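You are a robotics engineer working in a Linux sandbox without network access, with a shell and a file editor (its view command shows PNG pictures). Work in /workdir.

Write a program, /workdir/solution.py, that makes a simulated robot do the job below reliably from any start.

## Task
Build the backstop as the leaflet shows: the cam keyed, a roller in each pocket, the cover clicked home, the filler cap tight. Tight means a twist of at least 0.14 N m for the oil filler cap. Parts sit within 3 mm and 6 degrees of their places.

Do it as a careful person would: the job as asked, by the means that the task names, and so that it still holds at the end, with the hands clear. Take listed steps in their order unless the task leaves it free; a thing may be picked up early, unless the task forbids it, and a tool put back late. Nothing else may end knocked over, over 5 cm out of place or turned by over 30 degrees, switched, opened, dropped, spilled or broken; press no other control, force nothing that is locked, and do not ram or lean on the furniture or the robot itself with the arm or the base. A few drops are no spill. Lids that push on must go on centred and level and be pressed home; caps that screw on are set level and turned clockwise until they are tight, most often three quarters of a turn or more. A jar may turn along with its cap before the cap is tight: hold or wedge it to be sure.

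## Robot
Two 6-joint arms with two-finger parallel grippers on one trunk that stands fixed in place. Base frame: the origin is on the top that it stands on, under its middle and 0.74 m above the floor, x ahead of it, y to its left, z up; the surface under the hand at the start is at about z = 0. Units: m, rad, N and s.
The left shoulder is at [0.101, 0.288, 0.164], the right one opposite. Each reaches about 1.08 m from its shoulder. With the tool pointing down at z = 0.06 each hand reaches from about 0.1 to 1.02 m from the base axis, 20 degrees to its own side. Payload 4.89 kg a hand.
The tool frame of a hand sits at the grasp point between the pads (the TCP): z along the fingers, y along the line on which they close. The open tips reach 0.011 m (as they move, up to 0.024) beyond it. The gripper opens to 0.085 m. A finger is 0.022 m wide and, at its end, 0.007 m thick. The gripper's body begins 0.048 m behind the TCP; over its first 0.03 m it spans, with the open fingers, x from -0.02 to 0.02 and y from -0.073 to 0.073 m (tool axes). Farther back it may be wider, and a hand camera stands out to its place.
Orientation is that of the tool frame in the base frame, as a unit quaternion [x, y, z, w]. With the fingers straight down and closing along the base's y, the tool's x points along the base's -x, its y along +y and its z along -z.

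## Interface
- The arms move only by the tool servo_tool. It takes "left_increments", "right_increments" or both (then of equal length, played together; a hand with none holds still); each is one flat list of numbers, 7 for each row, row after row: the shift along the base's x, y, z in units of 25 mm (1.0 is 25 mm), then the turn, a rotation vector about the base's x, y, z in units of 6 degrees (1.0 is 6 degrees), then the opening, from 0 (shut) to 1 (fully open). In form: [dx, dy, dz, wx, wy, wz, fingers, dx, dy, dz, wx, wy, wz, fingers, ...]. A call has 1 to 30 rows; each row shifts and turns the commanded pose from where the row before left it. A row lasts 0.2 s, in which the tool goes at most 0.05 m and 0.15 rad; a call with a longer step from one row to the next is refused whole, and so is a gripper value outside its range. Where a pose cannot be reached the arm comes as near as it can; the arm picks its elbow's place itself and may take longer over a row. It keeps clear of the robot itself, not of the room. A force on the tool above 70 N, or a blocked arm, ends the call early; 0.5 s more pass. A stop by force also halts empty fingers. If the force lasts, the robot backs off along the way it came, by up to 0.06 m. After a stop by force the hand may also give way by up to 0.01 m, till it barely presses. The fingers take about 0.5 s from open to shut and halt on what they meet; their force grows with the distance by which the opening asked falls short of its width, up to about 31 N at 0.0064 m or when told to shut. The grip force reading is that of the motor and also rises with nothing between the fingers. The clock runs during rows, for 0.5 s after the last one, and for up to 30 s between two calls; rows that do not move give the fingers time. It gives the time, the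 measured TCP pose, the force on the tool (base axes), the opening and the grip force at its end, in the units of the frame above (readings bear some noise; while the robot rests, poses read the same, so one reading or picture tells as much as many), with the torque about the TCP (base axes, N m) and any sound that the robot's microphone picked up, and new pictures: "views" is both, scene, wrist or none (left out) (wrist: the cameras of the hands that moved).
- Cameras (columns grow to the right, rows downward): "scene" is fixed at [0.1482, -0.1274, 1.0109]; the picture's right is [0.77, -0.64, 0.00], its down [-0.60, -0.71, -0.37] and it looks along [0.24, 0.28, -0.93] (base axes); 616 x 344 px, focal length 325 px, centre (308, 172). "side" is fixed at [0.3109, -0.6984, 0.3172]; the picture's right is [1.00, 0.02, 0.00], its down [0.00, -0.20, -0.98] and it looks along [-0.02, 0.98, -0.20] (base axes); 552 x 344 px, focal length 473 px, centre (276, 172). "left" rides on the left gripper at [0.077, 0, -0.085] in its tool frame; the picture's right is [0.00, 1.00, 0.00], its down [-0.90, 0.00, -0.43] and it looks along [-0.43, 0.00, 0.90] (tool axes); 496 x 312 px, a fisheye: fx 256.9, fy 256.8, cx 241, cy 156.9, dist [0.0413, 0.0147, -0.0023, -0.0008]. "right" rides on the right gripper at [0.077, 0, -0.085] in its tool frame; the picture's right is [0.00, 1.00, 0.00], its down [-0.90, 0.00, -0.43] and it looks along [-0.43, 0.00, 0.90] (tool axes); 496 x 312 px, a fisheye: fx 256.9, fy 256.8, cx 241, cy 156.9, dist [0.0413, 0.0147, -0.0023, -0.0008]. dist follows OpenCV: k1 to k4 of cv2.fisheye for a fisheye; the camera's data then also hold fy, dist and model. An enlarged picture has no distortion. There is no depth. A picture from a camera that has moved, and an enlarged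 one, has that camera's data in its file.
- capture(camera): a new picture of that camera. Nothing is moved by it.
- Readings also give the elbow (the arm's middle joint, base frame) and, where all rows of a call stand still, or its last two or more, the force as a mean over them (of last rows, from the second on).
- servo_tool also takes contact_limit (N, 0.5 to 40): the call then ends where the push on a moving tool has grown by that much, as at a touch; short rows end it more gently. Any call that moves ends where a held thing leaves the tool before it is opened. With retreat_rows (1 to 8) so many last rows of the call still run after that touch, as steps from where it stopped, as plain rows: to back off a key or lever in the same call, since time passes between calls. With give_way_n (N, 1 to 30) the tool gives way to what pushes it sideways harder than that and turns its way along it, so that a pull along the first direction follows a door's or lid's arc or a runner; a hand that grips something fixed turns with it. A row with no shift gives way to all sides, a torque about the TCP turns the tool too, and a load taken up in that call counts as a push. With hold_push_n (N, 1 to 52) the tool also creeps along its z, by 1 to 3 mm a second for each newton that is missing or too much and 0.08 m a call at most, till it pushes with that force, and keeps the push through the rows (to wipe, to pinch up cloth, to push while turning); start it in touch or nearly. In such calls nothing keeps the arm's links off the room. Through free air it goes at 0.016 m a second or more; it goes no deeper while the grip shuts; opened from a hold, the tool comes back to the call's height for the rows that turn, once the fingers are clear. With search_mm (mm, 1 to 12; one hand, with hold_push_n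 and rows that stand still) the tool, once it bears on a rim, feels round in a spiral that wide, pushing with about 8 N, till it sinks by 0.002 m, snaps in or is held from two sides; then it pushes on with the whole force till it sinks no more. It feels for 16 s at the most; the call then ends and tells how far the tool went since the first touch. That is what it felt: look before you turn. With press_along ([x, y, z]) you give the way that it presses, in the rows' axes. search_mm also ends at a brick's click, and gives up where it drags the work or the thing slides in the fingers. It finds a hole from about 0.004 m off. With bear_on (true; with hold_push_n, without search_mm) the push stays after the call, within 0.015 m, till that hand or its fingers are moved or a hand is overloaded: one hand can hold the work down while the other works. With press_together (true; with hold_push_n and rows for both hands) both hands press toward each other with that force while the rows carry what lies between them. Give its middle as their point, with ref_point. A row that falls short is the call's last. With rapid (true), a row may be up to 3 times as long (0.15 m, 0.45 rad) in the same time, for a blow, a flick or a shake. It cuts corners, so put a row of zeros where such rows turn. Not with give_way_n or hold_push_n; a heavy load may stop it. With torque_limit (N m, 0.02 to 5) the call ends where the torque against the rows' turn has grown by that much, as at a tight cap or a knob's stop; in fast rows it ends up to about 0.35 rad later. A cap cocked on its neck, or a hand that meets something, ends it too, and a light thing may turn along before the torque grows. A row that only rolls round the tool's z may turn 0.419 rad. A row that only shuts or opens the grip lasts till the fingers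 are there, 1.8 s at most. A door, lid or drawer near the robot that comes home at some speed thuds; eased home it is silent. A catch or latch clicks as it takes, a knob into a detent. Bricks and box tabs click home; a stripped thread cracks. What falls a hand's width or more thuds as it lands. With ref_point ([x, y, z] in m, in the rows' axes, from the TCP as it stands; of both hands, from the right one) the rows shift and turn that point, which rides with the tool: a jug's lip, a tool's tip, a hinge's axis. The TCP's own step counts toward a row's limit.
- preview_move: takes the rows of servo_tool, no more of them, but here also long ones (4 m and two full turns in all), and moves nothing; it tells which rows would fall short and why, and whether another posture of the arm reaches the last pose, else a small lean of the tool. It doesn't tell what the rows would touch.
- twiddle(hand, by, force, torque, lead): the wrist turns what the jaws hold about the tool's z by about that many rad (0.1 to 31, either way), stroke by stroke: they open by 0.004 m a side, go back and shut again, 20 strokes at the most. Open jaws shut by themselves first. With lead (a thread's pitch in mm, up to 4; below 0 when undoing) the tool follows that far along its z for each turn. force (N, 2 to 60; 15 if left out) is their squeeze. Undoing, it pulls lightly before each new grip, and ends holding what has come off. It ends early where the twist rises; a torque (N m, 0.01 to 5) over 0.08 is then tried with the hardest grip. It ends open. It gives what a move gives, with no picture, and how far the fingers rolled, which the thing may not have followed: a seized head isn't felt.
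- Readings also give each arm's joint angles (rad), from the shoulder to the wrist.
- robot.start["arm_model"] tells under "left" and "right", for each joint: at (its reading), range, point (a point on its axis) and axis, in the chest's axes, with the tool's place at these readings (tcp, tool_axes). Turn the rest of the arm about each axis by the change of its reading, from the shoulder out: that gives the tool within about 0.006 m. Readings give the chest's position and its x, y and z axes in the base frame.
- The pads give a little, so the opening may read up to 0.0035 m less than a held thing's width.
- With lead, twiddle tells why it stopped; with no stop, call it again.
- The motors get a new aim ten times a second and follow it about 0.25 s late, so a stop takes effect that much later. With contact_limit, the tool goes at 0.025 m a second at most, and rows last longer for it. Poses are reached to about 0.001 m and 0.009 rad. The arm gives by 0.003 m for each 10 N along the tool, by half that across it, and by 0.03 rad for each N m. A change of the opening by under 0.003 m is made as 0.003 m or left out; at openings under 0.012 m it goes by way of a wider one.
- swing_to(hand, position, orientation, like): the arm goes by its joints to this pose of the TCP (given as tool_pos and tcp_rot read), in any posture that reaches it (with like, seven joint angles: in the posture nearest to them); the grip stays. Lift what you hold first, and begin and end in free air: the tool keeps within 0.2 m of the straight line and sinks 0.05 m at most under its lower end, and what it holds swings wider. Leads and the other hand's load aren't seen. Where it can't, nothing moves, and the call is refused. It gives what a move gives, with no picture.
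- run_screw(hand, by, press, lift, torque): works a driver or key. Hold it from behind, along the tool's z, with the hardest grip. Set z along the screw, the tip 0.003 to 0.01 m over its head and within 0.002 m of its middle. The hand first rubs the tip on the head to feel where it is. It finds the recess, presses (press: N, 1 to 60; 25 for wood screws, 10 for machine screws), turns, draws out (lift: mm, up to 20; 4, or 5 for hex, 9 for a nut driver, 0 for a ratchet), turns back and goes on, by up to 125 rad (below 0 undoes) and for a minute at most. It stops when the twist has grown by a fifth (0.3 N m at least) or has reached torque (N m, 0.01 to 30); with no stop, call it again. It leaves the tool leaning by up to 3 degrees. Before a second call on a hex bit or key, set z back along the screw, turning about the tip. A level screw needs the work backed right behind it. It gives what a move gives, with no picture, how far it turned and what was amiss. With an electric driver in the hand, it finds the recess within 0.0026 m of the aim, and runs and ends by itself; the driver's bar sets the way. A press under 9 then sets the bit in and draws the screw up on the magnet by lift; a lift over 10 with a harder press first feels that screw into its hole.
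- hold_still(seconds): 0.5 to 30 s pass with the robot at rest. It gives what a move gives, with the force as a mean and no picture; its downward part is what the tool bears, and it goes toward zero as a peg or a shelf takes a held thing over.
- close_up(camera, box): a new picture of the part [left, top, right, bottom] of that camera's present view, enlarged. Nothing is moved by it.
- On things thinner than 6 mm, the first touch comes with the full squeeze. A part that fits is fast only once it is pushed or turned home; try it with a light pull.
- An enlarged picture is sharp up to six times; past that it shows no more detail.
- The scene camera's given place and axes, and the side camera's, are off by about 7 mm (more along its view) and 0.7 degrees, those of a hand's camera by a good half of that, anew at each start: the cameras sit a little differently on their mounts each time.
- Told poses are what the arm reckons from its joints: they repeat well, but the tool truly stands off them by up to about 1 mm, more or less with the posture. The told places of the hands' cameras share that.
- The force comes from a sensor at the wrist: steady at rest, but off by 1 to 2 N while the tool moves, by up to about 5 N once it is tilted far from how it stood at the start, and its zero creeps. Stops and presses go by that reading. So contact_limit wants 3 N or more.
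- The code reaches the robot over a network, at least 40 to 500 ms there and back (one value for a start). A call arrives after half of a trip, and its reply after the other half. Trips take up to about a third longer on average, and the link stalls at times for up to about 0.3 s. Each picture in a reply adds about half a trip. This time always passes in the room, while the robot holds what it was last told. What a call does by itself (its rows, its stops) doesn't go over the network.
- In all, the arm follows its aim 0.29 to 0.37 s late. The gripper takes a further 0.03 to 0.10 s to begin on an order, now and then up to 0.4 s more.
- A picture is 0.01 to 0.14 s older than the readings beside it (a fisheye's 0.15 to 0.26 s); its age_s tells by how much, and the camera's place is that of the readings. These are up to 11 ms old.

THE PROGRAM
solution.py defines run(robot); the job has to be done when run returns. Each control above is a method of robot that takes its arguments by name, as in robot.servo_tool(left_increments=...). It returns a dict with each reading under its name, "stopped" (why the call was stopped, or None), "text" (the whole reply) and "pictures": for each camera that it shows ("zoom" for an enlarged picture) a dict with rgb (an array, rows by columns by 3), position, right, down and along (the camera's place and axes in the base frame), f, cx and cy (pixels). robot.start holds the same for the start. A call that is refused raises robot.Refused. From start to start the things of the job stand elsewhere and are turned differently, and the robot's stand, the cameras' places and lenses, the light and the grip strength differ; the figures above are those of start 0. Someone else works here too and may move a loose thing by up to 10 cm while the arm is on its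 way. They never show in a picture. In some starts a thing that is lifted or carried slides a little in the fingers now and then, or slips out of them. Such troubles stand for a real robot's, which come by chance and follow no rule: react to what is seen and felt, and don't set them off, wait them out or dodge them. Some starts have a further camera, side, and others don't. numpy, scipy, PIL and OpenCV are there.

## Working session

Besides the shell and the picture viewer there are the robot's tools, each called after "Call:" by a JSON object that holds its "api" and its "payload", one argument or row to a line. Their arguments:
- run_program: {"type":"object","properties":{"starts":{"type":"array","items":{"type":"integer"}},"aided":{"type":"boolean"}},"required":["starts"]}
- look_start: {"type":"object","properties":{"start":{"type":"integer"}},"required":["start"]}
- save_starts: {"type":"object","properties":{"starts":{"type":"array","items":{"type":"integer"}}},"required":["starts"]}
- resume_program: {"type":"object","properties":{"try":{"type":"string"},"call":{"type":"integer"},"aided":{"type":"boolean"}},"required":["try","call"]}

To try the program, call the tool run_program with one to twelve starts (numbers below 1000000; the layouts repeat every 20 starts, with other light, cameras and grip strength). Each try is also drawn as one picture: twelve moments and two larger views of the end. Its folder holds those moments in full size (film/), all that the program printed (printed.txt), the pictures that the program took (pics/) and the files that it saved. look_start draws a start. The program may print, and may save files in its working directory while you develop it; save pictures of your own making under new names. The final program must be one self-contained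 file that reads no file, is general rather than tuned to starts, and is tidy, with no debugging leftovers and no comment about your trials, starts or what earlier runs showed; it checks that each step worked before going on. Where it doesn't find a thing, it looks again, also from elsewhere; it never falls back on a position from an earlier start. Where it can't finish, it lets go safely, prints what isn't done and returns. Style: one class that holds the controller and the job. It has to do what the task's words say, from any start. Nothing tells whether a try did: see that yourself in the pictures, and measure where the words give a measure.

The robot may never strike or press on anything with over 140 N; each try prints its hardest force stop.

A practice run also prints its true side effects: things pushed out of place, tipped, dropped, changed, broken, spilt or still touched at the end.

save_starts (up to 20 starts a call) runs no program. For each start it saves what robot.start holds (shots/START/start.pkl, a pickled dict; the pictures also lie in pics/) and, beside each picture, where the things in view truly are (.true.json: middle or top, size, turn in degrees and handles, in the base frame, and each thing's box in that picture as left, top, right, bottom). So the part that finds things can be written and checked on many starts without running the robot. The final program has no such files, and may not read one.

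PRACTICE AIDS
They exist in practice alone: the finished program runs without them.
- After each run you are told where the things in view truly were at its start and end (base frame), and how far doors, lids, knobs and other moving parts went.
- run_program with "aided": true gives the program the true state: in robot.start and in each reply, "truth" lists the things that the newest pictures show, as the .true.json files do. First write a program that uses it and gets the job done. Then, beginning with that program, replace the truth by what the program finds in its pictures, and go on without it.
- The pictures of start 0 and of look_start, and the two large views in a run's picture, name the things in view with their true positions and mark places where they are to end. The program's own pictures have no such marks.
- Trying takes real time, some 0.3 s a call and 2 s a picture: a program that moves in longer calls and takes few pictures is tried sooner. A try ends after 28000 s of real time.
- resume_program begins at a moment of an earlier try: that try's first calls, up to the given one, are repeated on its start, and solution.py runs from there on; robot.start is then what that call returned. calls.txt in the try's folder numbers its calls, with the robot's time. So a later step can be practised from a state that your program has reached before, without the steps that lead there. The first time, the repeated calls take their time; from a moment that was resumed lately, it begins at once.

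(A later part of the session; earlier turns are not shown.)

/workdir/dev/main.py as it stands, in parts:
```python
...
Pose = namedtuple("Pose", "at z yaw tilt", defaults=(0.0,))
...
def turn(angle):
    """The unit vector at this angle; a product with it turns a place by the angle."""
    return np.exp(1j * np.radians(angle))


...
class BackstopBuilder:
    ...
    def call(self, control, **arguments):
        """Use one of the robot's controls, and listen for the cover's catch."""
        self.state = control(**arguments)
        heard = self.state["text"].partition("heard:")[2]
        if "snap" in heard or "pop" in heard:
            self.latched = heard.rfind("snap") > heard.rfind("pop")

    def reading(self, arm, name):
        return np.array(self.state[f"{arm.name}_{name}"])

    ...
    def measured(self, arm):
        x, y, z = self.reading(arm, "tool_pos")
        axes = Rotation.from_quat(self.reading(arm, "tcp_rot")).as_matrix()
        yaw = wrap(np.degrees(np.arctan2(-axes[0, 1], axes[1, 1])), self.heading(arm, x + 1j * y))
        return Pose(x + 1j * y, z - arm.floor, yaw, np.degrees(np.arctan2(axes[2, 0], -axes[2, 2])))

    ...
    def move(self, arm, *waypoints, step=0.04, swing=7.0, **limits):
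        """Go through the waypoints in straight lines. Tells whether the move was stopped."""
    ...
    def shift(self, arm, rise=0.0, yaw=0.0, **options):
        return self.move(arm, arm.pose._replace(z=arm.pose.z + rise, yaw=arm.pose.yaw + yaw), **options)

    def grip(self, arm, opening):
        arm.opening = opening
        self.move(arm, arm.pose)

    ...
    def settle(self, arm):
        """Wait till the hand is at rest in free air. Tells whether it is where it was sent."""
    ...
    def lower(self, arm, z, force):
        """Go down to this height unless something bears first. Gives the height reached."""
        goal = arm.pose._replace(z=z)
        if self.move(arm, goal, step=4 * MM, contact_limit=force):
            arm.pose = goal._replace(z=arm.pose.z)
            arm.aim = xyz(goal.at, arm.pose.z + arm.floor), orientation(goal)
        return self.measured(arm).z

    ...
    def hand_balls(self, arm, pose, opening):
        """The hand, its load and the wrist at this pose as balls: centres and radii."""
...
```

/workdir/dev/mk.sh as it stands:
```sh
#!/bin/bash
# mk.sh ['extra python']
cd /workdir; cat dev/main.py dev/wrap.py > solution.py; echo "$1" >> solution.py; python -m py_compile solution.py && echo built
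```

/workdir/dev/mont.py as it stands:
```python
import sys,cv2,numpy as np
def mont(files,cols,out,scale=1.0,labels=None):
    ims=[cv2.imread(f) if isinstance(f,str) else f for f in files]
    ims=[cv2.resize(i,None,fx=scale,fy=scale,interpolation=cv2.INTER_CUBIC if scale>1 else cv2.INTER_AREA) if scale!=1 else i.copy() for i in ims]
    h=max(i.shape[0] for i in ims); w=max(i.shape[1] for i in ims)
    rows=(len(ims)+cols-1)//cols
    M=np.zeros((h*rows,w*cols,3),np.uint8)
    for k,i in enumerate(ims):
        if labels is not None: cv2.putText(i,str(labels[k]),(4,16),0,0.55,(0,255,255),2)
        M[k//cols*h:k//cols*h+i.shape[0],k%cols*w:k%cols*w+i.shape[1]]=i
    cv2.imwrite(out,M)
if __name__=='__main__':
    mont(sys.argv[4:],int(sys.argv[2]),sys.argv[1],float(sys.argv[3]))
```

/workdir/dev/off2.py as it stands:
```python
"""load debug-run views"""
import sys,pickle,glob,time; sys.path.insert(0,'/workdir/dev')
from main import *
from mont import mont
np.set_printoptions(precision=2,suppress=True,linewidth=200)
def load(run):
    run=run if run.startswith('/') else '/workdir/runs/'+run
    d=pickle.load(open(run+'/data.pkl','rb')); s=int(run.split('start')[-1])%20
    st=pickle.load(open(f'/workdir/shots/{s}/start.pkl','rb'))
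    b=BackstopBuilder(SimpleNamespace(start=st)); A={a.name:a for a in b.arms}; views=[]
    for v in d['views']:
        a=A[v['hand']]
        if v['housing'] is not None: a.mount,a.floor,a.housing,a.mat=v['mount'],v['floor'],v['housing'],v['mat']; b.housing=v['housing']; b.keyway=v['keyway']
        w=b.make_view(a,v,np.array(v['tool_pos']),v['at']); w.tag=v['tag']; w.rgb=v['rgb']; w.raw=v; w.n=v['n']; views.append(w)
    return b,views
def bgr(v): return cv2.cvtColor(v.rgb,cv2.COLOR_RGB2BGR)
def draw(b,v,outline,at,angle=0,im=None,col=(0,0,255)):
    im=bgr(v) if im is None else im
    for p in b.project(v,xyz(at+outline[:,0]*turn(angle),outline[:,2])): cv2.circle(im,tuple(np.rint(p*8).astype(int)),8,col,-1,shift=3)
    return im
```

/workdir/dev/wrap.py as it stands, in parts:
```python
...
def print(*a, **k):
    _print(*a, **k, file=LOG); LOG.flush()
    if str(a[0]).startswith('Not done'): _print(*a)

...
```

```bash
cd /workdir/runs; for s in 420 421 424; do echo == $s; grep -v "calib\|keyway\|preview" 038_start$s/log.txt | awk '/inspect.*None/{n++; next} {if(n) print "   (" n " empty inspects)"; n=0; print}' | cut -c1-130; done
```

```text
== 420
[87] t=175 inspect left cover (346.0,440.0) -> ('(346.0,440.1)', 0.0, 0.0, 0.0)
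[107] t=222 put_down (164.0,20.0) tcp z 36 yaw -37 tilt 70 foot -15.1
      TRUTH backstop cover [0.159, 0.022, 0.014] tilt 180
   (1 empty inspects)
[155] t=321 pinch cover True at (-232.3,-70.9) n 6627 yaw 53 tilt -50 z 38 open 0.0212
[163] t=347 put_down (188.0,-124.0) tcp z 37 yaw -43 tilt 70 foot -13.4
      TRUTH backstop cover [0.172, -0.069, 0.014] tilt 180
   (2 empty inspects)
[222] t=472 pinch cover True at (-217.4,-152.4) n 5392 yaw -98 tilt -50 z 46 open 0.0191
[230] t=498 put_down (164.0,212.0) tcp z 35 yaw -11 tilt 70 foot -15.3
      TRUTH backstop cover [0.152, 0.231, 0.014] tilt 0
[242] t=516 inspect right cover (164.0,212.0) -> ('(152.7,231.3)', 0.0, 0.0, 0.0)
[252] t=534 pick cover True yaw -15 tilt 0 open 0.0527
[258] t=546 put_down (308.0,380.0) tcp z 33 yaw -16 tilt 0 foot 0.1
RESULT cover ready
[267] t=572 inspect left cam (223.0,116.0) -> ('(223.1,115.4)', 111.5, 0.0, 0.0)
[284] t=609 put_down (356.0,380.0) tcp z 48 yaw -61 tilt 70 foot -2.4
      TRUTH star cam [0.352, 0.439, 0.026] tilt 132
   (4 empty inspects)
[356] t=756 pinch cam False at (-77.2,295.5) n 6443 yaw 144 tilt -50 z 65 open 0.0823
      truth star cam from housing (-34.5,340.9) r 343 z 0.026 tilt 132 yaw -112.0
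   (4 empty inspects)
[470] t=1010 pinch cam True at (-76.3,294.7) n 6409 yaw 45 tilt 0 z 32 open 0.0527
[476] t=1023 put_down (476.0,380.0) tcp z 32 yaw 53 tilt 0 foot -18.1
      TRUTH star cam [0.356, 0.436, 0.026] tilt 132
   (4 empty inspects)
[543] t=1145 pinch cam True at (77.6,277.5) n 5438 yaw -138 tilt -50 z 31 open 0.0525
[550] t=1162 put_down (188.0,164.0) tcp z 29 yaw -96 tilt 70 foot -21.3
      TRUTH star cam [0.356, 0.436, 0.026] tilt 132
   (4 empty inspects)
[619] t=1292 pinch cam False at (-197.3,70.3) n 7065 yaw -145 tilt -50 z 48 open 0.0823
      truth star cam from housing (-34.5,340.9) r 343 z 0.026 tilt 132 yaw -112.0
   (3 empty inspects)
[725] t=1521 pinch cam False at (-192.3,57.1) n 6875 yaw -77 tilt 0 z 50 open 0.0609
      truth star cam from housing (-34.5,340.9) r 343 z 0.026 tilt 132 yaw -112.0
   (3 empty inspects)
[790] t=1642 pinch cam False at (-191.2,56.9) n 6706 yaw 24 tilt -50 z 47 open 0.0823
      truth star cam from housing (-34.5,340.9) r 343 z 0.026 tilt 132 yaw -112.0
   (3 empty inspects)
[898] t=1874 pinch cam False at (-180.2,36.5) n 6130 yaw 72 tilt -50 z 47 open 0.0823
      truth star cam from housing (-34.5,340.9) r 343 z 0.026 tilt 132 yaw -112.0
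RESULT cam RuntimeError('no cam was found within reach')
[901] t=1874 end
== 421
[87] t=176 inspect left cover (354.0,376.0) -> ('(353.3,374.7)', 0.0, 0.0, 0.0)
[103] t=212 put_down (140.0,20.0) tcp z 36 yaw -60 tilt 70 foot -15.1
      TRUTH backstop cover [0.136, 0.022, 0.014] tilt 180
   (1 empty inspects)
[157] t=322 pinch cover True at (-203.8,-71.5) n 6726 yaw -150 tilt -50 z 38 open 0.0216
[168] t=352 put_down (140.0,-124.0) tcp z 38 yaw 52 tilt 70 foot -11.9
      TRUTH backstop cover [0.14, -0.101, 0.014] tilt 180
   (2 empty inspects)
[230] t=481 pinch cover False at (-194.3,-167.3) n 2829 yaw -76 tilt -50 z 52 open 0.04
      truth backstop cover from housing (-200.0,-196.0) r 280 z 0.014 tilt 180 yaw -116.0
   (1 empty inspects)
[246] t=513 pinch cover True at (-198.2,-196.8) n 6510 yaw -68 tilt -50 z 38 open 0.0216
[252] t=529 put_down (428.0,-268.0) tcp z 38 yaw -97 tilt 70 foot -12.3
      TRUTH backstop cover [0.383, -0.265, 0.014] tilt 180
   (2 empty inspects)
[308] t=638 pinch cover True at (44.3,-354.1) n 4950 yaw -95 tilt -50 z 39 open 0.0204
[315] t=657 put_down (140.0,-148.0) tcp z 37 yaw 46 tilt 70 foot -13.2
      TRUTH backstop cover [0.165, -0.149, 0.014] tilt 180
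   (2 empty inspects)
[369] t=762 pinch cover True at (-173.0,-245.9) n 6480 yaw -19 tilt -50 z 38 open 0.0212
   [376] 778.8 STOP servo_tool: stopped in row 9 (right hand): the force on the tool passed its limit at 76 N (the reading
[376] t=779 put_down (164.0,-28.0) tcp z 34 yaw 37 tilt 74 foot -16.1
      TRUTH backstop cover [0.111, -0.04, 0.014] tilt 180
   (2 empty inspects)
[432] t=887 pinch cover True at (-227.1,-136.4) n 6708 yaw -98 tilt -50 z 38 open 0.0212
[439] t=904 put_down (404.0,-220.0) tcp z 38 yaw -89 tilt 70 foot -12.1
      TRUTH backstop cover [0.415, -0.269, 0.048] tilt 109
   (2 empty inspects)
[493] t=1009 pinch cover True at (44.5,-336.2) n 6378 yaw -122 tilt -50 z 38 open 0.0216
[501] t=1027 put_down (380.0,-364.0) tcp z 37 yaw -34 tilt 70 foot -13.0
      TRUTH backstop cover [0.41, -0.334, 0.014] tilt 180
[510] t=1044 inspect left cam (222.0,202.0) -> ('(222.4,200.8)', 55.2, 0.0, 0.0)
[526] t=1082 put_down (140.0,140.0) tcp z 28 yaw -87 tilt 70 foot -22.2
      TRUTH star cam [0.141, 0.133, 0.026] tilt 128
   (4 empty inspects)
[606] t=1259 pinch cam True at (-204.3,40.9) n 3320 yaw 129 tilt -50 z 31 open 0.0684
[613] t=1279 put_down (140.0,-4.0) tcp z 20 yaw -59 tilt 70 foot -30.2
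      TRUTH star cam [0.138, 0.0, 0.017] tilt 0
[620] t=1290 inspect right cam (140.0,-4.0) -> ('(138.6,-0.1)', 156.5, 0.0, 0.0)
[627] t=1305 pick cam True yaw -46 tilt 0 open 0.0396
[633] t=1316 put_down (164.0,-148.0) tcp z 43 yaw -38 tilt 0 foot 0.2
RESULT cam ready
[633] t=1316 end
== 424
[91] t=178 inspect right cover (271.0,413.0) -> ('(271.7,411.5)', 0.0, 0.0, 0.0)
[116] t=217 put_down (140.0,116.0) tcp z 35 yaw 147 tilt 70 foot -15.0
      TRUTH backstop cover [0.144, 0.114, 0.014] tilt 180
   (1 empty inspects)
[173] t=331 pinch cover True at (-242.2,21.9) n 6841 yaw 1 tilt -50 z 38 open 0.0216
[181] t=347 put_down (164.0,-52.0) tcp z 37 yaw -42 tilt 70 foot -12.9
      TRUTH backstop cover [0.204, -0.078, 0.045] tilt 116
   (2 empty inspects)
[210] t=403 pinch cover False at (-240.8,-15.7) n 1809 yaw -153 tilt -50 z 38 open 0.04
      truth backstop cover from housing (-311.0,-44.8) r 314 z 0.014 tilt 0 yaw -180.0
[253] t=485 inspect left cover (79.0,52.0) -> ('(79.5,50.5)', 0.0, 0.0, 0.0)
[263] t=504 pick cover True yaw -128 tilt 0 open 0.0524
[271] t=524 put_down (140.0,-124.0) tcp z 34 yaw -128 tilt 0 foot 0.1
RESULT cover ready
[276] t=531 inspect left cam (239.0,174.0) -> ('(239.4,173.6)', 204.7, 0.0, 0.0)
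[293] t=571 put_down (380.0,356.0) tcp z 28 yaw 93 tilt 70 foot -22.6
      TRUTH star cam [0.377, 0.327, 0.026] tilt 128
   (3 empty inspects)
[358] t=697 pinch cam True at (-14.5,231.1) n 3426 yaw -93 tilt -50 z 31 open 0.0696
[364] t=713 put_down (260.0,212.0) tcp z 21 yaw -119 tilt 70 foot -28.8
      TRUTH star cam [0.265, 0.221, 0.017] tilt 0
[376] t=728 inspect left cam (260.0,212.0) -> ('(263.8,221.1)', 38.0, 0.0, 0.0)
[384] t=744 pick cam True yaw -116 tilt 0 open 0.04
[390] t=754 put_down (212.0,116.0) tcp z 44 yaw -120 tilt 0 foot -0.2
RESULT cam ready
[390] t=754 end
```

```bash
cd /workdir/runs; awk '$1>=168 && $1<=182' 038_start424/trace.txt | cut -c1-220; echo; awk '$1>=372 && $1<=377' 038_start421/trace.txt | cut -c1-220; ls 038_start424/pics | head -3; ls ../shots/4/pics
```

```text
168 320.2 servo l 2 {} aim [135.24 148.51  87.16] 1.1 -50.0 err [-0.04 -0.41 -0.06] [0.24 0.1  0.31] F [0.9, 0.6, -1.7] T [-0.15, -0.13, -0.08] o 0.0405 
169 321.6 servo l 2 {} aim [135.24 148.51  85.16] 1.1 -50.0 err [ 0.06 -0.31  0.64] [-0.28 -0.06 -0.19] F [1.5, 0.6, -2.1] T [-0.14, -0.08, -0.09] o 0.0405 
170 323.0 servo l 2 {} aim [135.24 148.51  83.16] 1.1 -50.0 err [ 0.06  0.69 -0.26] [-0.28 -0.06 -0.19] F [1.7, 1.0, -2.2] T [-0.18, -0.12, -0.12] o 0.0405 
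171 326.6 servo l 12 {'contact_limit': 5} aim [135.24 148.51  38.16] 1.1 -50.0 err [ 0.26 -0.81  0.14] [0.24 0.1  0.31] F [0.7, 0.4, -1.8] T [-0.13, -0.15, -0.06] o 0.0405 
172 328.0 servo l 1 {} aim [135.24 148.51  38.16] 1.1 -50.0 err [ 0.26 -0.61  0.34] [ 0.35 -0.05  0.36] F [0.7, 1.6, -0.5] T [-0.09, -0.23, -0.09] o 0.0216 
173 330.8 servo l 9 {'contact_limit': 20} aim [135.24 148.51  78.16] 1.1 -50.0 err [-0.24 -0.51 -0.56] [0.35 0.1  0.36] F [0.8, 1.1, -3.8] T [-0.16, -0.18, -0.16] o 0.0216 
177 338.2 servo l 26 {} aim [176.27 -20.1   70.16] -41.6 70.0 err [ 0.93  0.5  -0.76] [ 0.06  0.01 -0.21] F [0.5, -0.6, -1.8] T [0.07, 0.07, -0.04] o 0.0216 
178 339.5 hold_ l 0 {'seconds': 0.5} aim [176.27 -20.1   70.16] -41.6 70.0 err [ 0.93  0.5  -0.56] [-0.09 -0.1  -0.14] F [0.6, -0.5, -1.9] T [0.08, 0.09, -0.02] o 0.0216 
179 342.5 servo l 14 {'contact_limit': 4} aim [176.27 -20.1   15.16] -41.6 70.0 err [ 0.83  0.2  22.14] [ 0.   -0.14 -0.2 ] F [0.2, -0.5, -1.6] T [0.04, 0.04, -0.04] o 0.0211 STOP
180 343.9 servo l 1 {} aim [176.27 -20.1   37.3 ] -41.6 70.0 err [1.03 0.1  0.1 ] [-0.09 -0.1  -0.14] F [0.8, -0.5, -0.6] T [0.05, 0.15, -0.01] o 0.0336 
181 346.6 servo l 9 {} aim [237.91 -74.83  67.3 ] -41.6 70.0 err [-0.21  0.43  0.  ] [-0.03 -0.23 -0.22] F [0.4, -0.1, -2.4] T [0.1, 0.18, -0.01] o 0.0336 
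182 349.0 hold_ l 0 {'seconds': 1.5} aim [237.91 -74.83  67.3 ] -41.6 70.0 err [-0.31  0.43  0.  ] [-0.03 -0.23 -0.22] F [0.8, 0.0, -2.4] T [0.07, 0.17, 0.03] o 0.0336 

372 769.3 servo r 26 {} aim [173.1  -60.94  70.11] 36.0 70.0 err [ 0.2  -0.46  0.09] [ 0.14 -0.17  0.07] F [0.6, 4.3, -0.7] T [-0.22, -0.25, 0.3] o 0.0212 
373 770.9 hold_ r 0 {'seconds': 0.5} aim [173.1  -60.94  70.11] 36.0 70.0 err [ 0.1  -0.56  0.19] [ 0.11 -0.18  0.22] F [0.7, 4.4, -0.6] T [-0.22, -0.24, 0.3] o 0.0212 
374 774.1 servo r 14 {'contact_limit': 4} aim [173.1  -60.94  15.11] 36.0 70.0 err [ 0.3  -1.06 21.59] [-0.08  0.2   0.13] F [0.7, 3.9, 0.2] T [-0.15, -0.3, 0.22] o 0.0212 STOP
375 775.8 servo r 1 {} aim [173.1  -60.94  36.7 ] 36.0 70.0 err [ 0.3  -1.06  0.  ] [-0.08  0.2   0.13] F [0.6, 4.1, 1.2] T [-0.15, -0.26, 0.26] o 0.0336 
376 778.8 servo r 9 {} aim [239.78 -12.5   66.7 ] 36.0 70.0 err [-24.48 -19.6   -2.7 ] [-2.81  2.46  0.68] F [-1.4, 2.3, 1.1] T [-0.19, -0.2, 0.29] o 0.0336 STOP
377 781.3 hold_ r 0 {'seconds': 1.5} aim [215.3 -32.1  64. ] 36.7 73.6 err [-0.2 -0.1 -0.1] [ 0.2  -0.1   0.02] F [0.3, 4.7, 0.5] T [-0.22, -0.17, 0.35] o 0.0336 
000_left.json
000_left.png
000_right.json
000_left.json
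000_left.png
000_left.true.json
000_right.json
000_right.png
000_right.true.json
000_scene.json
000_scene.png
000_scene.true.json
000_side.json
000_side.png
000_side.true.json
```

```bash
cd /workdir/dev; python - <<'E'
from off2 import *
b,V=load('038_start421')
a=b.arms[1]
for p in (Pose(0.1731-0.061j,0.0367,36,70),Pose(0.2153-0.032j,0.052,36,70),Pose(0.2153-0.032j,0.064,36.7,73.6)):
    c,r=b.hand_balls(a,p,0.033)
    print(np.c_[c,r][-8:]*1000)
print(b.housing)
E
grep -n "^37[4-7]" ../runs/038_start421/calls.txt | cut -c1-300; grep "\[376\]" ../runs/038_start421/log.txt
```

```text
[[256.73  -0.24  74.32  42.  ]
 [279.53  16.33  84.58  42.  ]
 [302.34  32.9   94.84  42.  ]
 [227.54 -21.45 144.2   23.  ]
 [332.75  54.99 108.52  55.  ]
 [363.16  77.08 122.21  60.  ]
 [332.82  47.95 213.28  55.  ]
 [427.76 -45.2  213.28  60.  ]]
[[298.93  28.76  89.62  42.  ]
 [321.73  45.33  99.88  42.  ]
 [344.54  61.9  110.14  42.  ]
 [269.74   7.55 159.5   23.  ]
 [374.95  83.99 123.82  55.  ]
 [405.36 106.08 137.51  60.  ]
 [374.69  77.4  228.61  55.  ]
 [468.11 -17.27 228.61  60.  ]]
[[299.91  31.06  95.06  42.  ]
 [322.98  48.26 103.53  42.  ]
 [346.06  65.46 112.    42.  ]
 [274.56  12.17 167.06  23.  ]
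 [376.82  88.4  123.29  55.  ]
 [407.59 111.33 134.59  60.  ]
 [381.22  86.66 228.18  55.  ]
 [474.96  -7.69 228.18  60.  ]]
(0.34012065127059293+0.0949823371582846j)
374:374 774.1 s servo_tool
375:375 775.8 s servo_tool
376:376 778.8 s servo_tool
377:377 781.3 s hold_still
   [376] 778.8 STOP servo_tool: stopped in row 9 (right hand): the force on the tool passed its limit at 76 N (the reading
[376] t=779 put_down (164.0,-28.0) tcp z 34 yaw 37 tilt 74 foot -16.1
```

View /workdir/runs/038_start421/film.png

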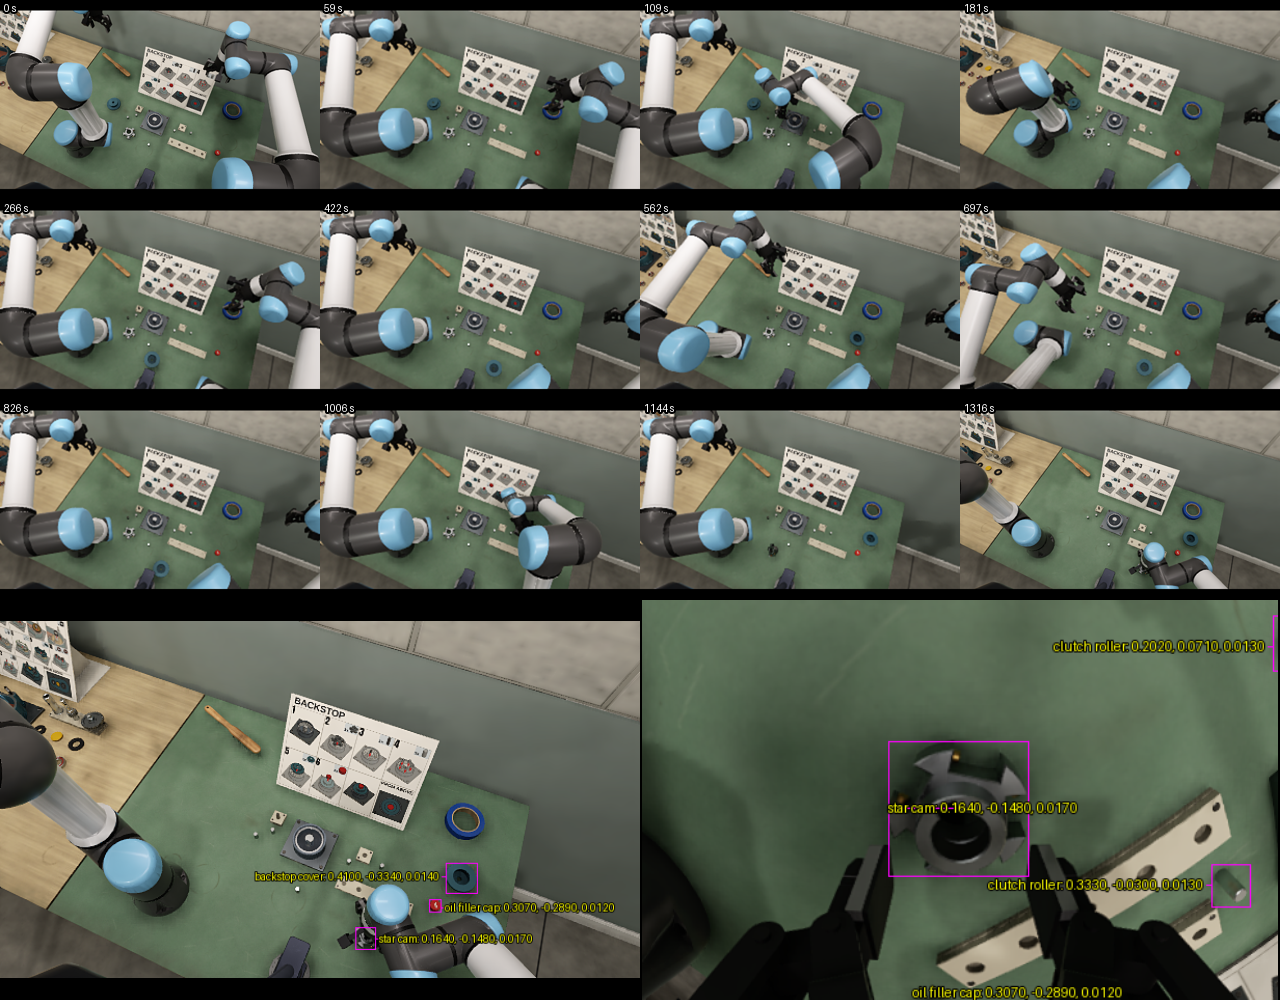

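```bash
cd /workdir; cat > solution.py <<'E'
import numpy as np, cv2
def run(robot):
    n=[0]
    def shot(tag):
        for cam in ('right','side','scene'):
            try:
                o=robot.capture(camera=cam)
            except robot.Refused: continue
            cv2.imwrite(f'x_{n[0]}_{cam}.png', o['pictures'][cam]['rgb'][...,::-1])
            if cam=='right':
                print(tag,[(t['centre'],t['tilt']) for t in o.get('truth',[]) if 'cover' in t['name']])
        n[0]+=1
    shot('held')
    robot.servo_tool(right_increments=[0,0,0,0,0,0,0.0336/0.085]); shot('open')
    d=[66.7/9/25,48.4/9/25,30/9/25,0,0,0,0.0336/0.085]
    for k in range(4):
        o=robot.servo_tool(right_increments=d*2,contact_limit=15); print(o['right_tool_pos'],o['right_ft_force'],o['right_torque'],o['stopped']); shot('back')
        if o['stopped']: break
E
```

```text
(no output)
```

Call:
{"api": "resume_program", "payload": {
  "try": "038_start421",
  "call": 374,
  "aided": true
}}

```text
start 421: the program ran to its end; ended at 797 s after 23 calls; force stops 0; side effects: none; picture: runs/039_start421/film.png
truly, at the start (base frame, m): star cam middle [0.223, 0.202, 0.017], turned 146.0 degrees; black shaft key middle [0.38, 0.215, 0.022], turned -90.0 degrees; clutch roller middle [0.303, 0.25, 0.013], turned -51.0 degrees; clutch roller middle [0.202, 0.071, 0.013], turned -19.0 degrees; clutch roller middle [0.335, 0.211, 0.013], turned -87.0 degrees; clutch roller middle [0.357, -0.121, 0.013], turned -40.0 degrees; clutch roller middle [0.333, -0.03, 0.013], turned -108.0 degrees; backstop cover middle [0.354, 0.375, 0.014], turned -110.0 degrees; oil filler cap middle [0.307, -0.289, 0.012], turned 33.0 degrees; backstop leaflet middle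 [0.586, 0.066, 0.133], turned -90.0 degrees; wire brush middle [0.61, 0.495, 0.02], turned -110.0 degrees; masking tape middle [0.59, -0.305, 0.013], turned -90.0 degrees
truly, at the end (base frame, m): star cam middle [0.223, 0.202, 0.017], turned 146.0 degrees; black shaft key middle [0.38, 0.215, 0.022], turned -90.0 degrees; clutch roller middle [0.303, 0.25, 0.013], turned -51.0 degrees; clutch roller middle [0.202, 0.071, 0.013], turned -19.0 degrees; clutch roller middle [0.335, 0.211, 0.013], turned -87.0 degrees; clutch roller middle [0.357, -0.121, 0.013], turned -40.0 degrees; clutch roller middle [0.333, -0.03, 0.013], turned -108.0 degrees; backstop cover middle [0.111, -0.046, 0.014], turned 130.0 degrees; oil filler cap middle [0.307, -0.289, 0.012], turned 33.0 degrees; backstop leaflet middle [0.586, 0.066, 0.133], turned -90.0 degrees; wire brush middle [0.61, 0.495, 0.02], turned -110.0 degrees
held [([0.133, -0.052, 0.043], 60)]
open [([0.137, -0.045, 0.04], 51)]
[0.1883, -0.0508, 0.044] [0.1, 4.1, -0.4] [-0.24, -0.19, 0.27] None
back [([0.147, -0.039, 0.042], 57)]
[0.2021, -0.0398, 0.0502] [-0.4, 3.8, -0.5] [-0.23, -0.22, 0.28] None
back [([0.156, -0.03, 0.043], 62)]
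[0.2143, -0.0321, 0.0568] [-9.3, -3.7, 0.4] [-0.25, -0.13, 0.39] None
back [([0.166, -0.028, 0.044], 73)]
[0.2143, -0.0322, 0.057] [-1.0, 2.5, 1.6] [-0.13, -0.26, 0.24] stopped in row 2 (right hand): the force on the tool changed by as much as was asked; the commanded pose now lies on the row's line, as far along as the tool got
back [([0.111, -0.047, 0.015], 178)]
```

```bash
cd /workdir/runs/039_start421; ls; python ../../dev/mont.py ../../dev/o.png 3 1.0 x_0_right.png x_1_right.png x_2_right.png x_3_right.png x_4_right.png x_4_scene.png
```

```text
calls.txt
film
film.png
pics
printed.txt
solution.py
x_0_right.png
x_0_scene.png
x_0_side.png
x_1_right.png
x_1_scene.png
x_1_side.png
x_2_right.png
x_2_scene.png
x_2_side.png
x_3_right.png
x_3_scene.png
x_3_side.png
x_4_right.png
x_4_scene.png
x_4_side.png
x_5_right.png
x_5_scene.png
x_5_side.png
```

View /workdir/dev/o.png

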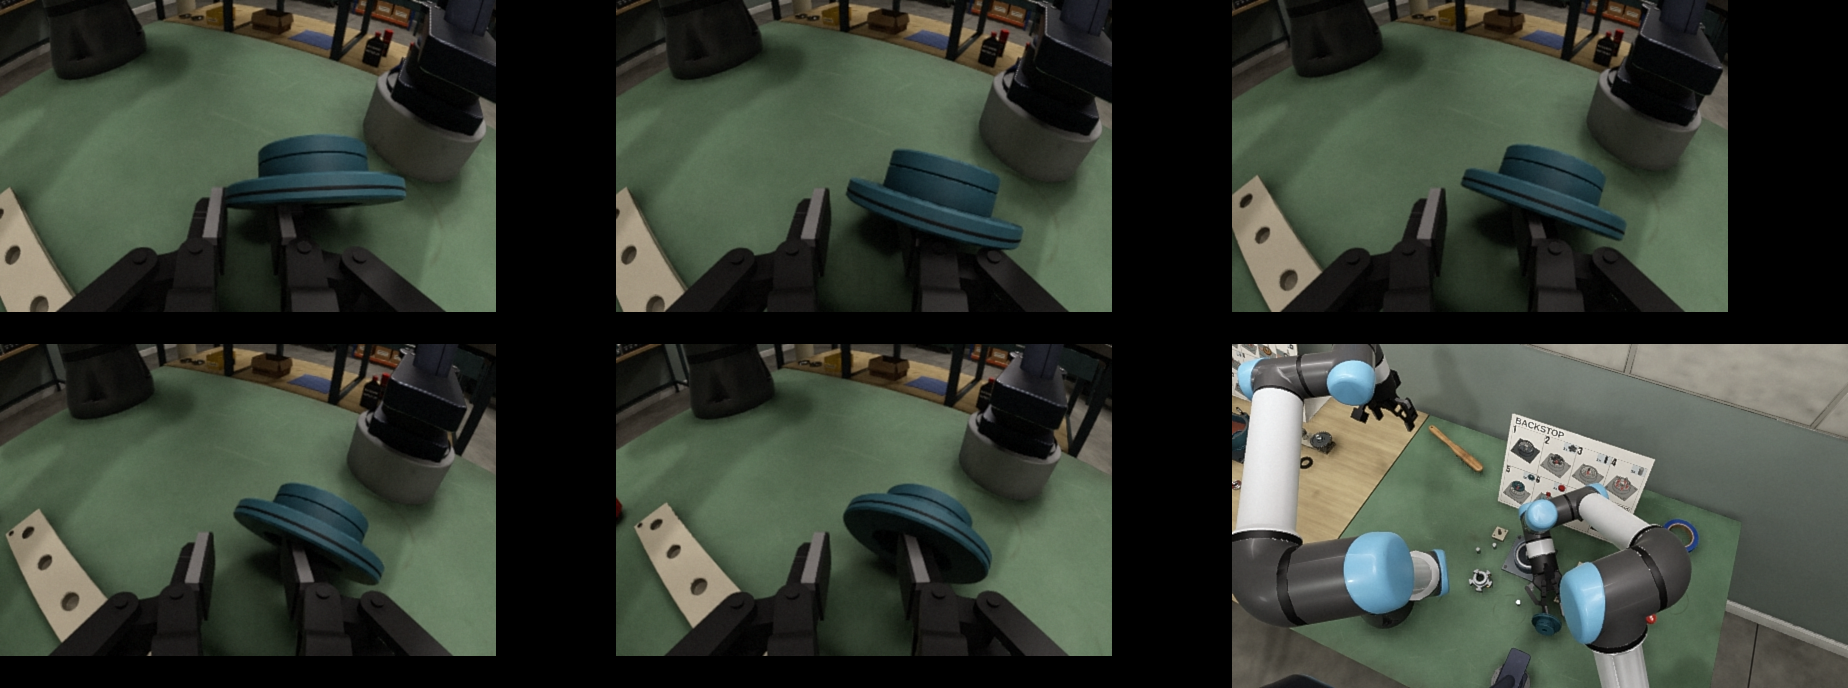

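```bash
cd /workdir/runs/039_start421; python - <<'E'
import cv2,numpy as np
ims=[cv2.resize(cv2.imread(f'x_{k}_side.png')[40:260,120:460],None,fx=2.6,fy=2.6,interpolation=cv2.INTER_CUBIC) for k in (0,4)]
cv2.imwrite('/workdir/dev/o.png',np.hstack(ims))
E
```

```text
(no output)
```

View /workdir/dev/o.png

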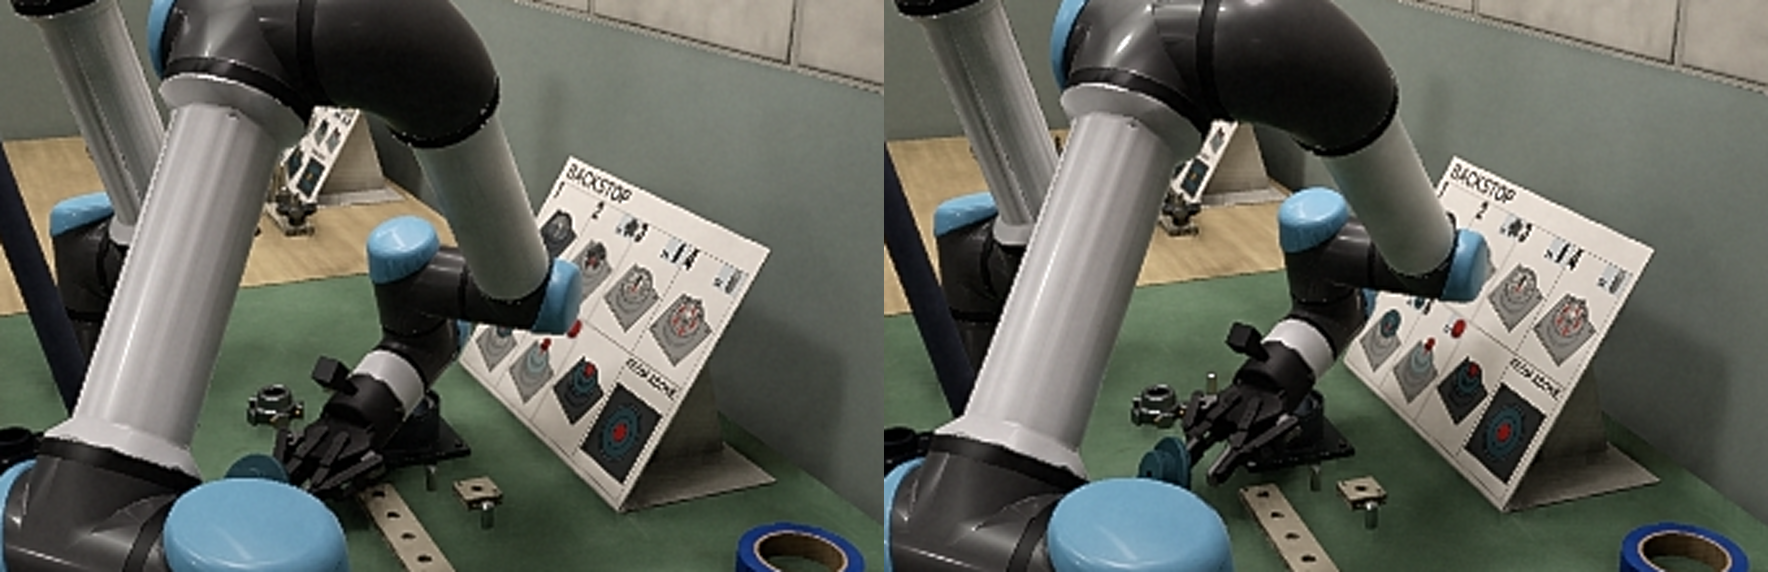

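```bash
cd /workdir/dev; cat > x9.py <<'E'
def SCRIPT(b):
    arm = b.arms[0]
    b.move(arm, arm.pose._replace(z=0.4)); b.grip(arm, 0.03)
    for yaw, tilt in ((60, 75), (60, 82), (60, 90), (60, 97)):
        b.move(arm, Pose(0.25 + 0.68j, 0.2, yaw, 40)); b.move(arm, Pose(0.25 + 0.68j, 0.12, yaw, tilt)); b.settle(arm)
        b.call(b.robot.hold_still, seconds=1.0); F0, T0 = b.reading(arm, 'ft_force'), b.reading(arm, 'torque')
        z = b.lower(arm, 0.0, 8)
        b.shift(arm, rise=-0.003, step=0.001, contact_limit=20)
        b.call(b.robot.hold_still, seconds=1.0); F, T = b.reading(arm, 'ft_force') - F0, b.reading(arm, 'torque') - T0
        Th = complex(*T[:2]) / turn(yaw)
        print('RESULT', tilt, 'z', round(z * 1000, 1), 'F', F, 'T', T, 'behind', round(-Th.imag / F[2] * 1000), 'aside', round(Th.real / F[2] * 1000), b.measured(arm))
        cv2.imwrite(f'x_{tilt}.png', b.robot.capture(camera='scene')['pictures']['scene']['rgb'][..., ::-1])
        b.shift(arm, rise=0.08)
E
./mk.sh "$(cat x9.py)"
```

```text
built
```

Call:
{"api": "run_program", "payload": {
  "starts": [421],
  "aided": true
}}

```text
start 421: the program ran to its end; ended at 87 s after 38 calls; force stops 0; side effects: none; picture: runs/040_start421/film.png
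truly, at the start (base frame, m): star cam middle [0.223, 0.202, 0.017], turned 146.0 degrees; black shaft key middle [0.38, 0.215, 0.022], turned -90.0 degrees; clutch roller middle [0.303, 0.25, 0.013], turned -51.0 degrees; clutch roller middle [0.202, 0.071, 0.013], turned -19.0 degrees; clutch roller middle [0.335, 0.211, 0.013], turned -87.0 degrees; clutch roller middle [0.357, -0.121, 0.013], turned -40.0 degrees; clutch roller middle [0.333, -0.03, 0.013], turned -108.0 degrees; backstop cover middle [0.354, 0.375, 0.014], turned -110.0 degrees; oil filler cap middle [0.307, -0.289, 0.012], turned 33.0 degrees; backstop leaflet middle [0.586, 0.066, 0.133], turned -90.0 degrees; wire brush middle [0.61, 0.495, 0.02], turned -110.0 degrees; masking tape middle [0.59, -0.305, 0.013], turned -90.0 degrees
truly, at the end (base frame, m): star cam middle [0.223, 0.202, 0.017], turned 146.0 degrees; black shaft key middle [0.38, 0.215, 0.022], turned -90.0 degrees; clutch roller middle [0.303, 0.25, 0.013], turned -51.0 degrees; clutch roller middle [0.202, 0.071, 0.013], turned -19.0 degrees; clutch roller middle [0.335, 0.211, 0.013], turned -87.0 degrees; clutch roller middle [0.357, -0.121, 0.013], turned -40.0 degrees; clutch roller middle [0.333, -0.03, 0.013], turned -108.0 degrees; backstop cover middle [0.354, 0.375, 0.014], turned -110.0 degrees; oil filler cap middle [0.307, -0.289, 0.012], turned 33.0 degrees; large ball bearing middle [0.28, 0.959, 0.006], turned -90.0 degrees; large ball bearing middle [0.2, 0.959, 0.006], turned -90.0 degrees; backstop leaflet middle [0.586, 0.066, 0.133], turned -90.0 degrees; layshaft gear middle [0.45, 0.932, 0.038], turned -89.0 degrees; masking tape middle [0.59, -0.305, 0.013], turned -90.0 degrees; input pinion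 shaft middle [0.45, 1.015, 0.056], turned -90.0 degrees; wire brush middle [0.61, 0.495, 0.02], turned -110.0 degrees
```

```bash
cd /workdir/runs; cat 040_start421/log.txt | cut -c1-260
```

```text
RESULT 75 z 28.9 F [-1.4 -2.3  5.8] T [ 0.42 -0.27  0.04] behind 86 aside -4 Pose(at=np.complex128(0.2494+0.6795j), z=np.float64(0.0279), yaw=np.float64(60.15499831606279), tilt=np.float64(74.0498196313575))
RESULT 82 z 40.5 F [-0.1 -2.6  6. ] T [ 0.39 -0.26 -0.17] behind 78 aside -5 Pose(at=np.complex128(0.2494+0.6792j), z=np.float64(0.0396), yaw=np.float64(60.11897547397727), tilt=np.float64(81.3441945901773))
   [25] 59.8 STOP servo_tool: stopped in row 18 (left hand): the arm was blocked (hand on something outside); the comman
RESULT 90 z 73.4 F [ 0.2 -0.3 -0.6] T [-0.07  0.04 -0.06] behind 134 aside 1 Pose(at=np.complex128(0.2425+0.684j), z=np.float64(0.0702), yaw=np.float64(60.093059500136874), tilt=np.float64(89.41679982434233))
   [34] 80.4 STOP servo_tool: stopped in row 16 (left hand): the arm was blocked (hand on something outside); the comman
RESULT 97 z 82.7 F [-0.3  0.2 -0.3] T [-0.04  0.02  0.05] behind 149 aside 9 Pose(at=np.complex128(0.2427+0.6816j), z=np.float64(0.0794), yaw=np.float64(60.28084738097668), tilt=np.float64(96.42549167889568))
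[38] t=87 end
```

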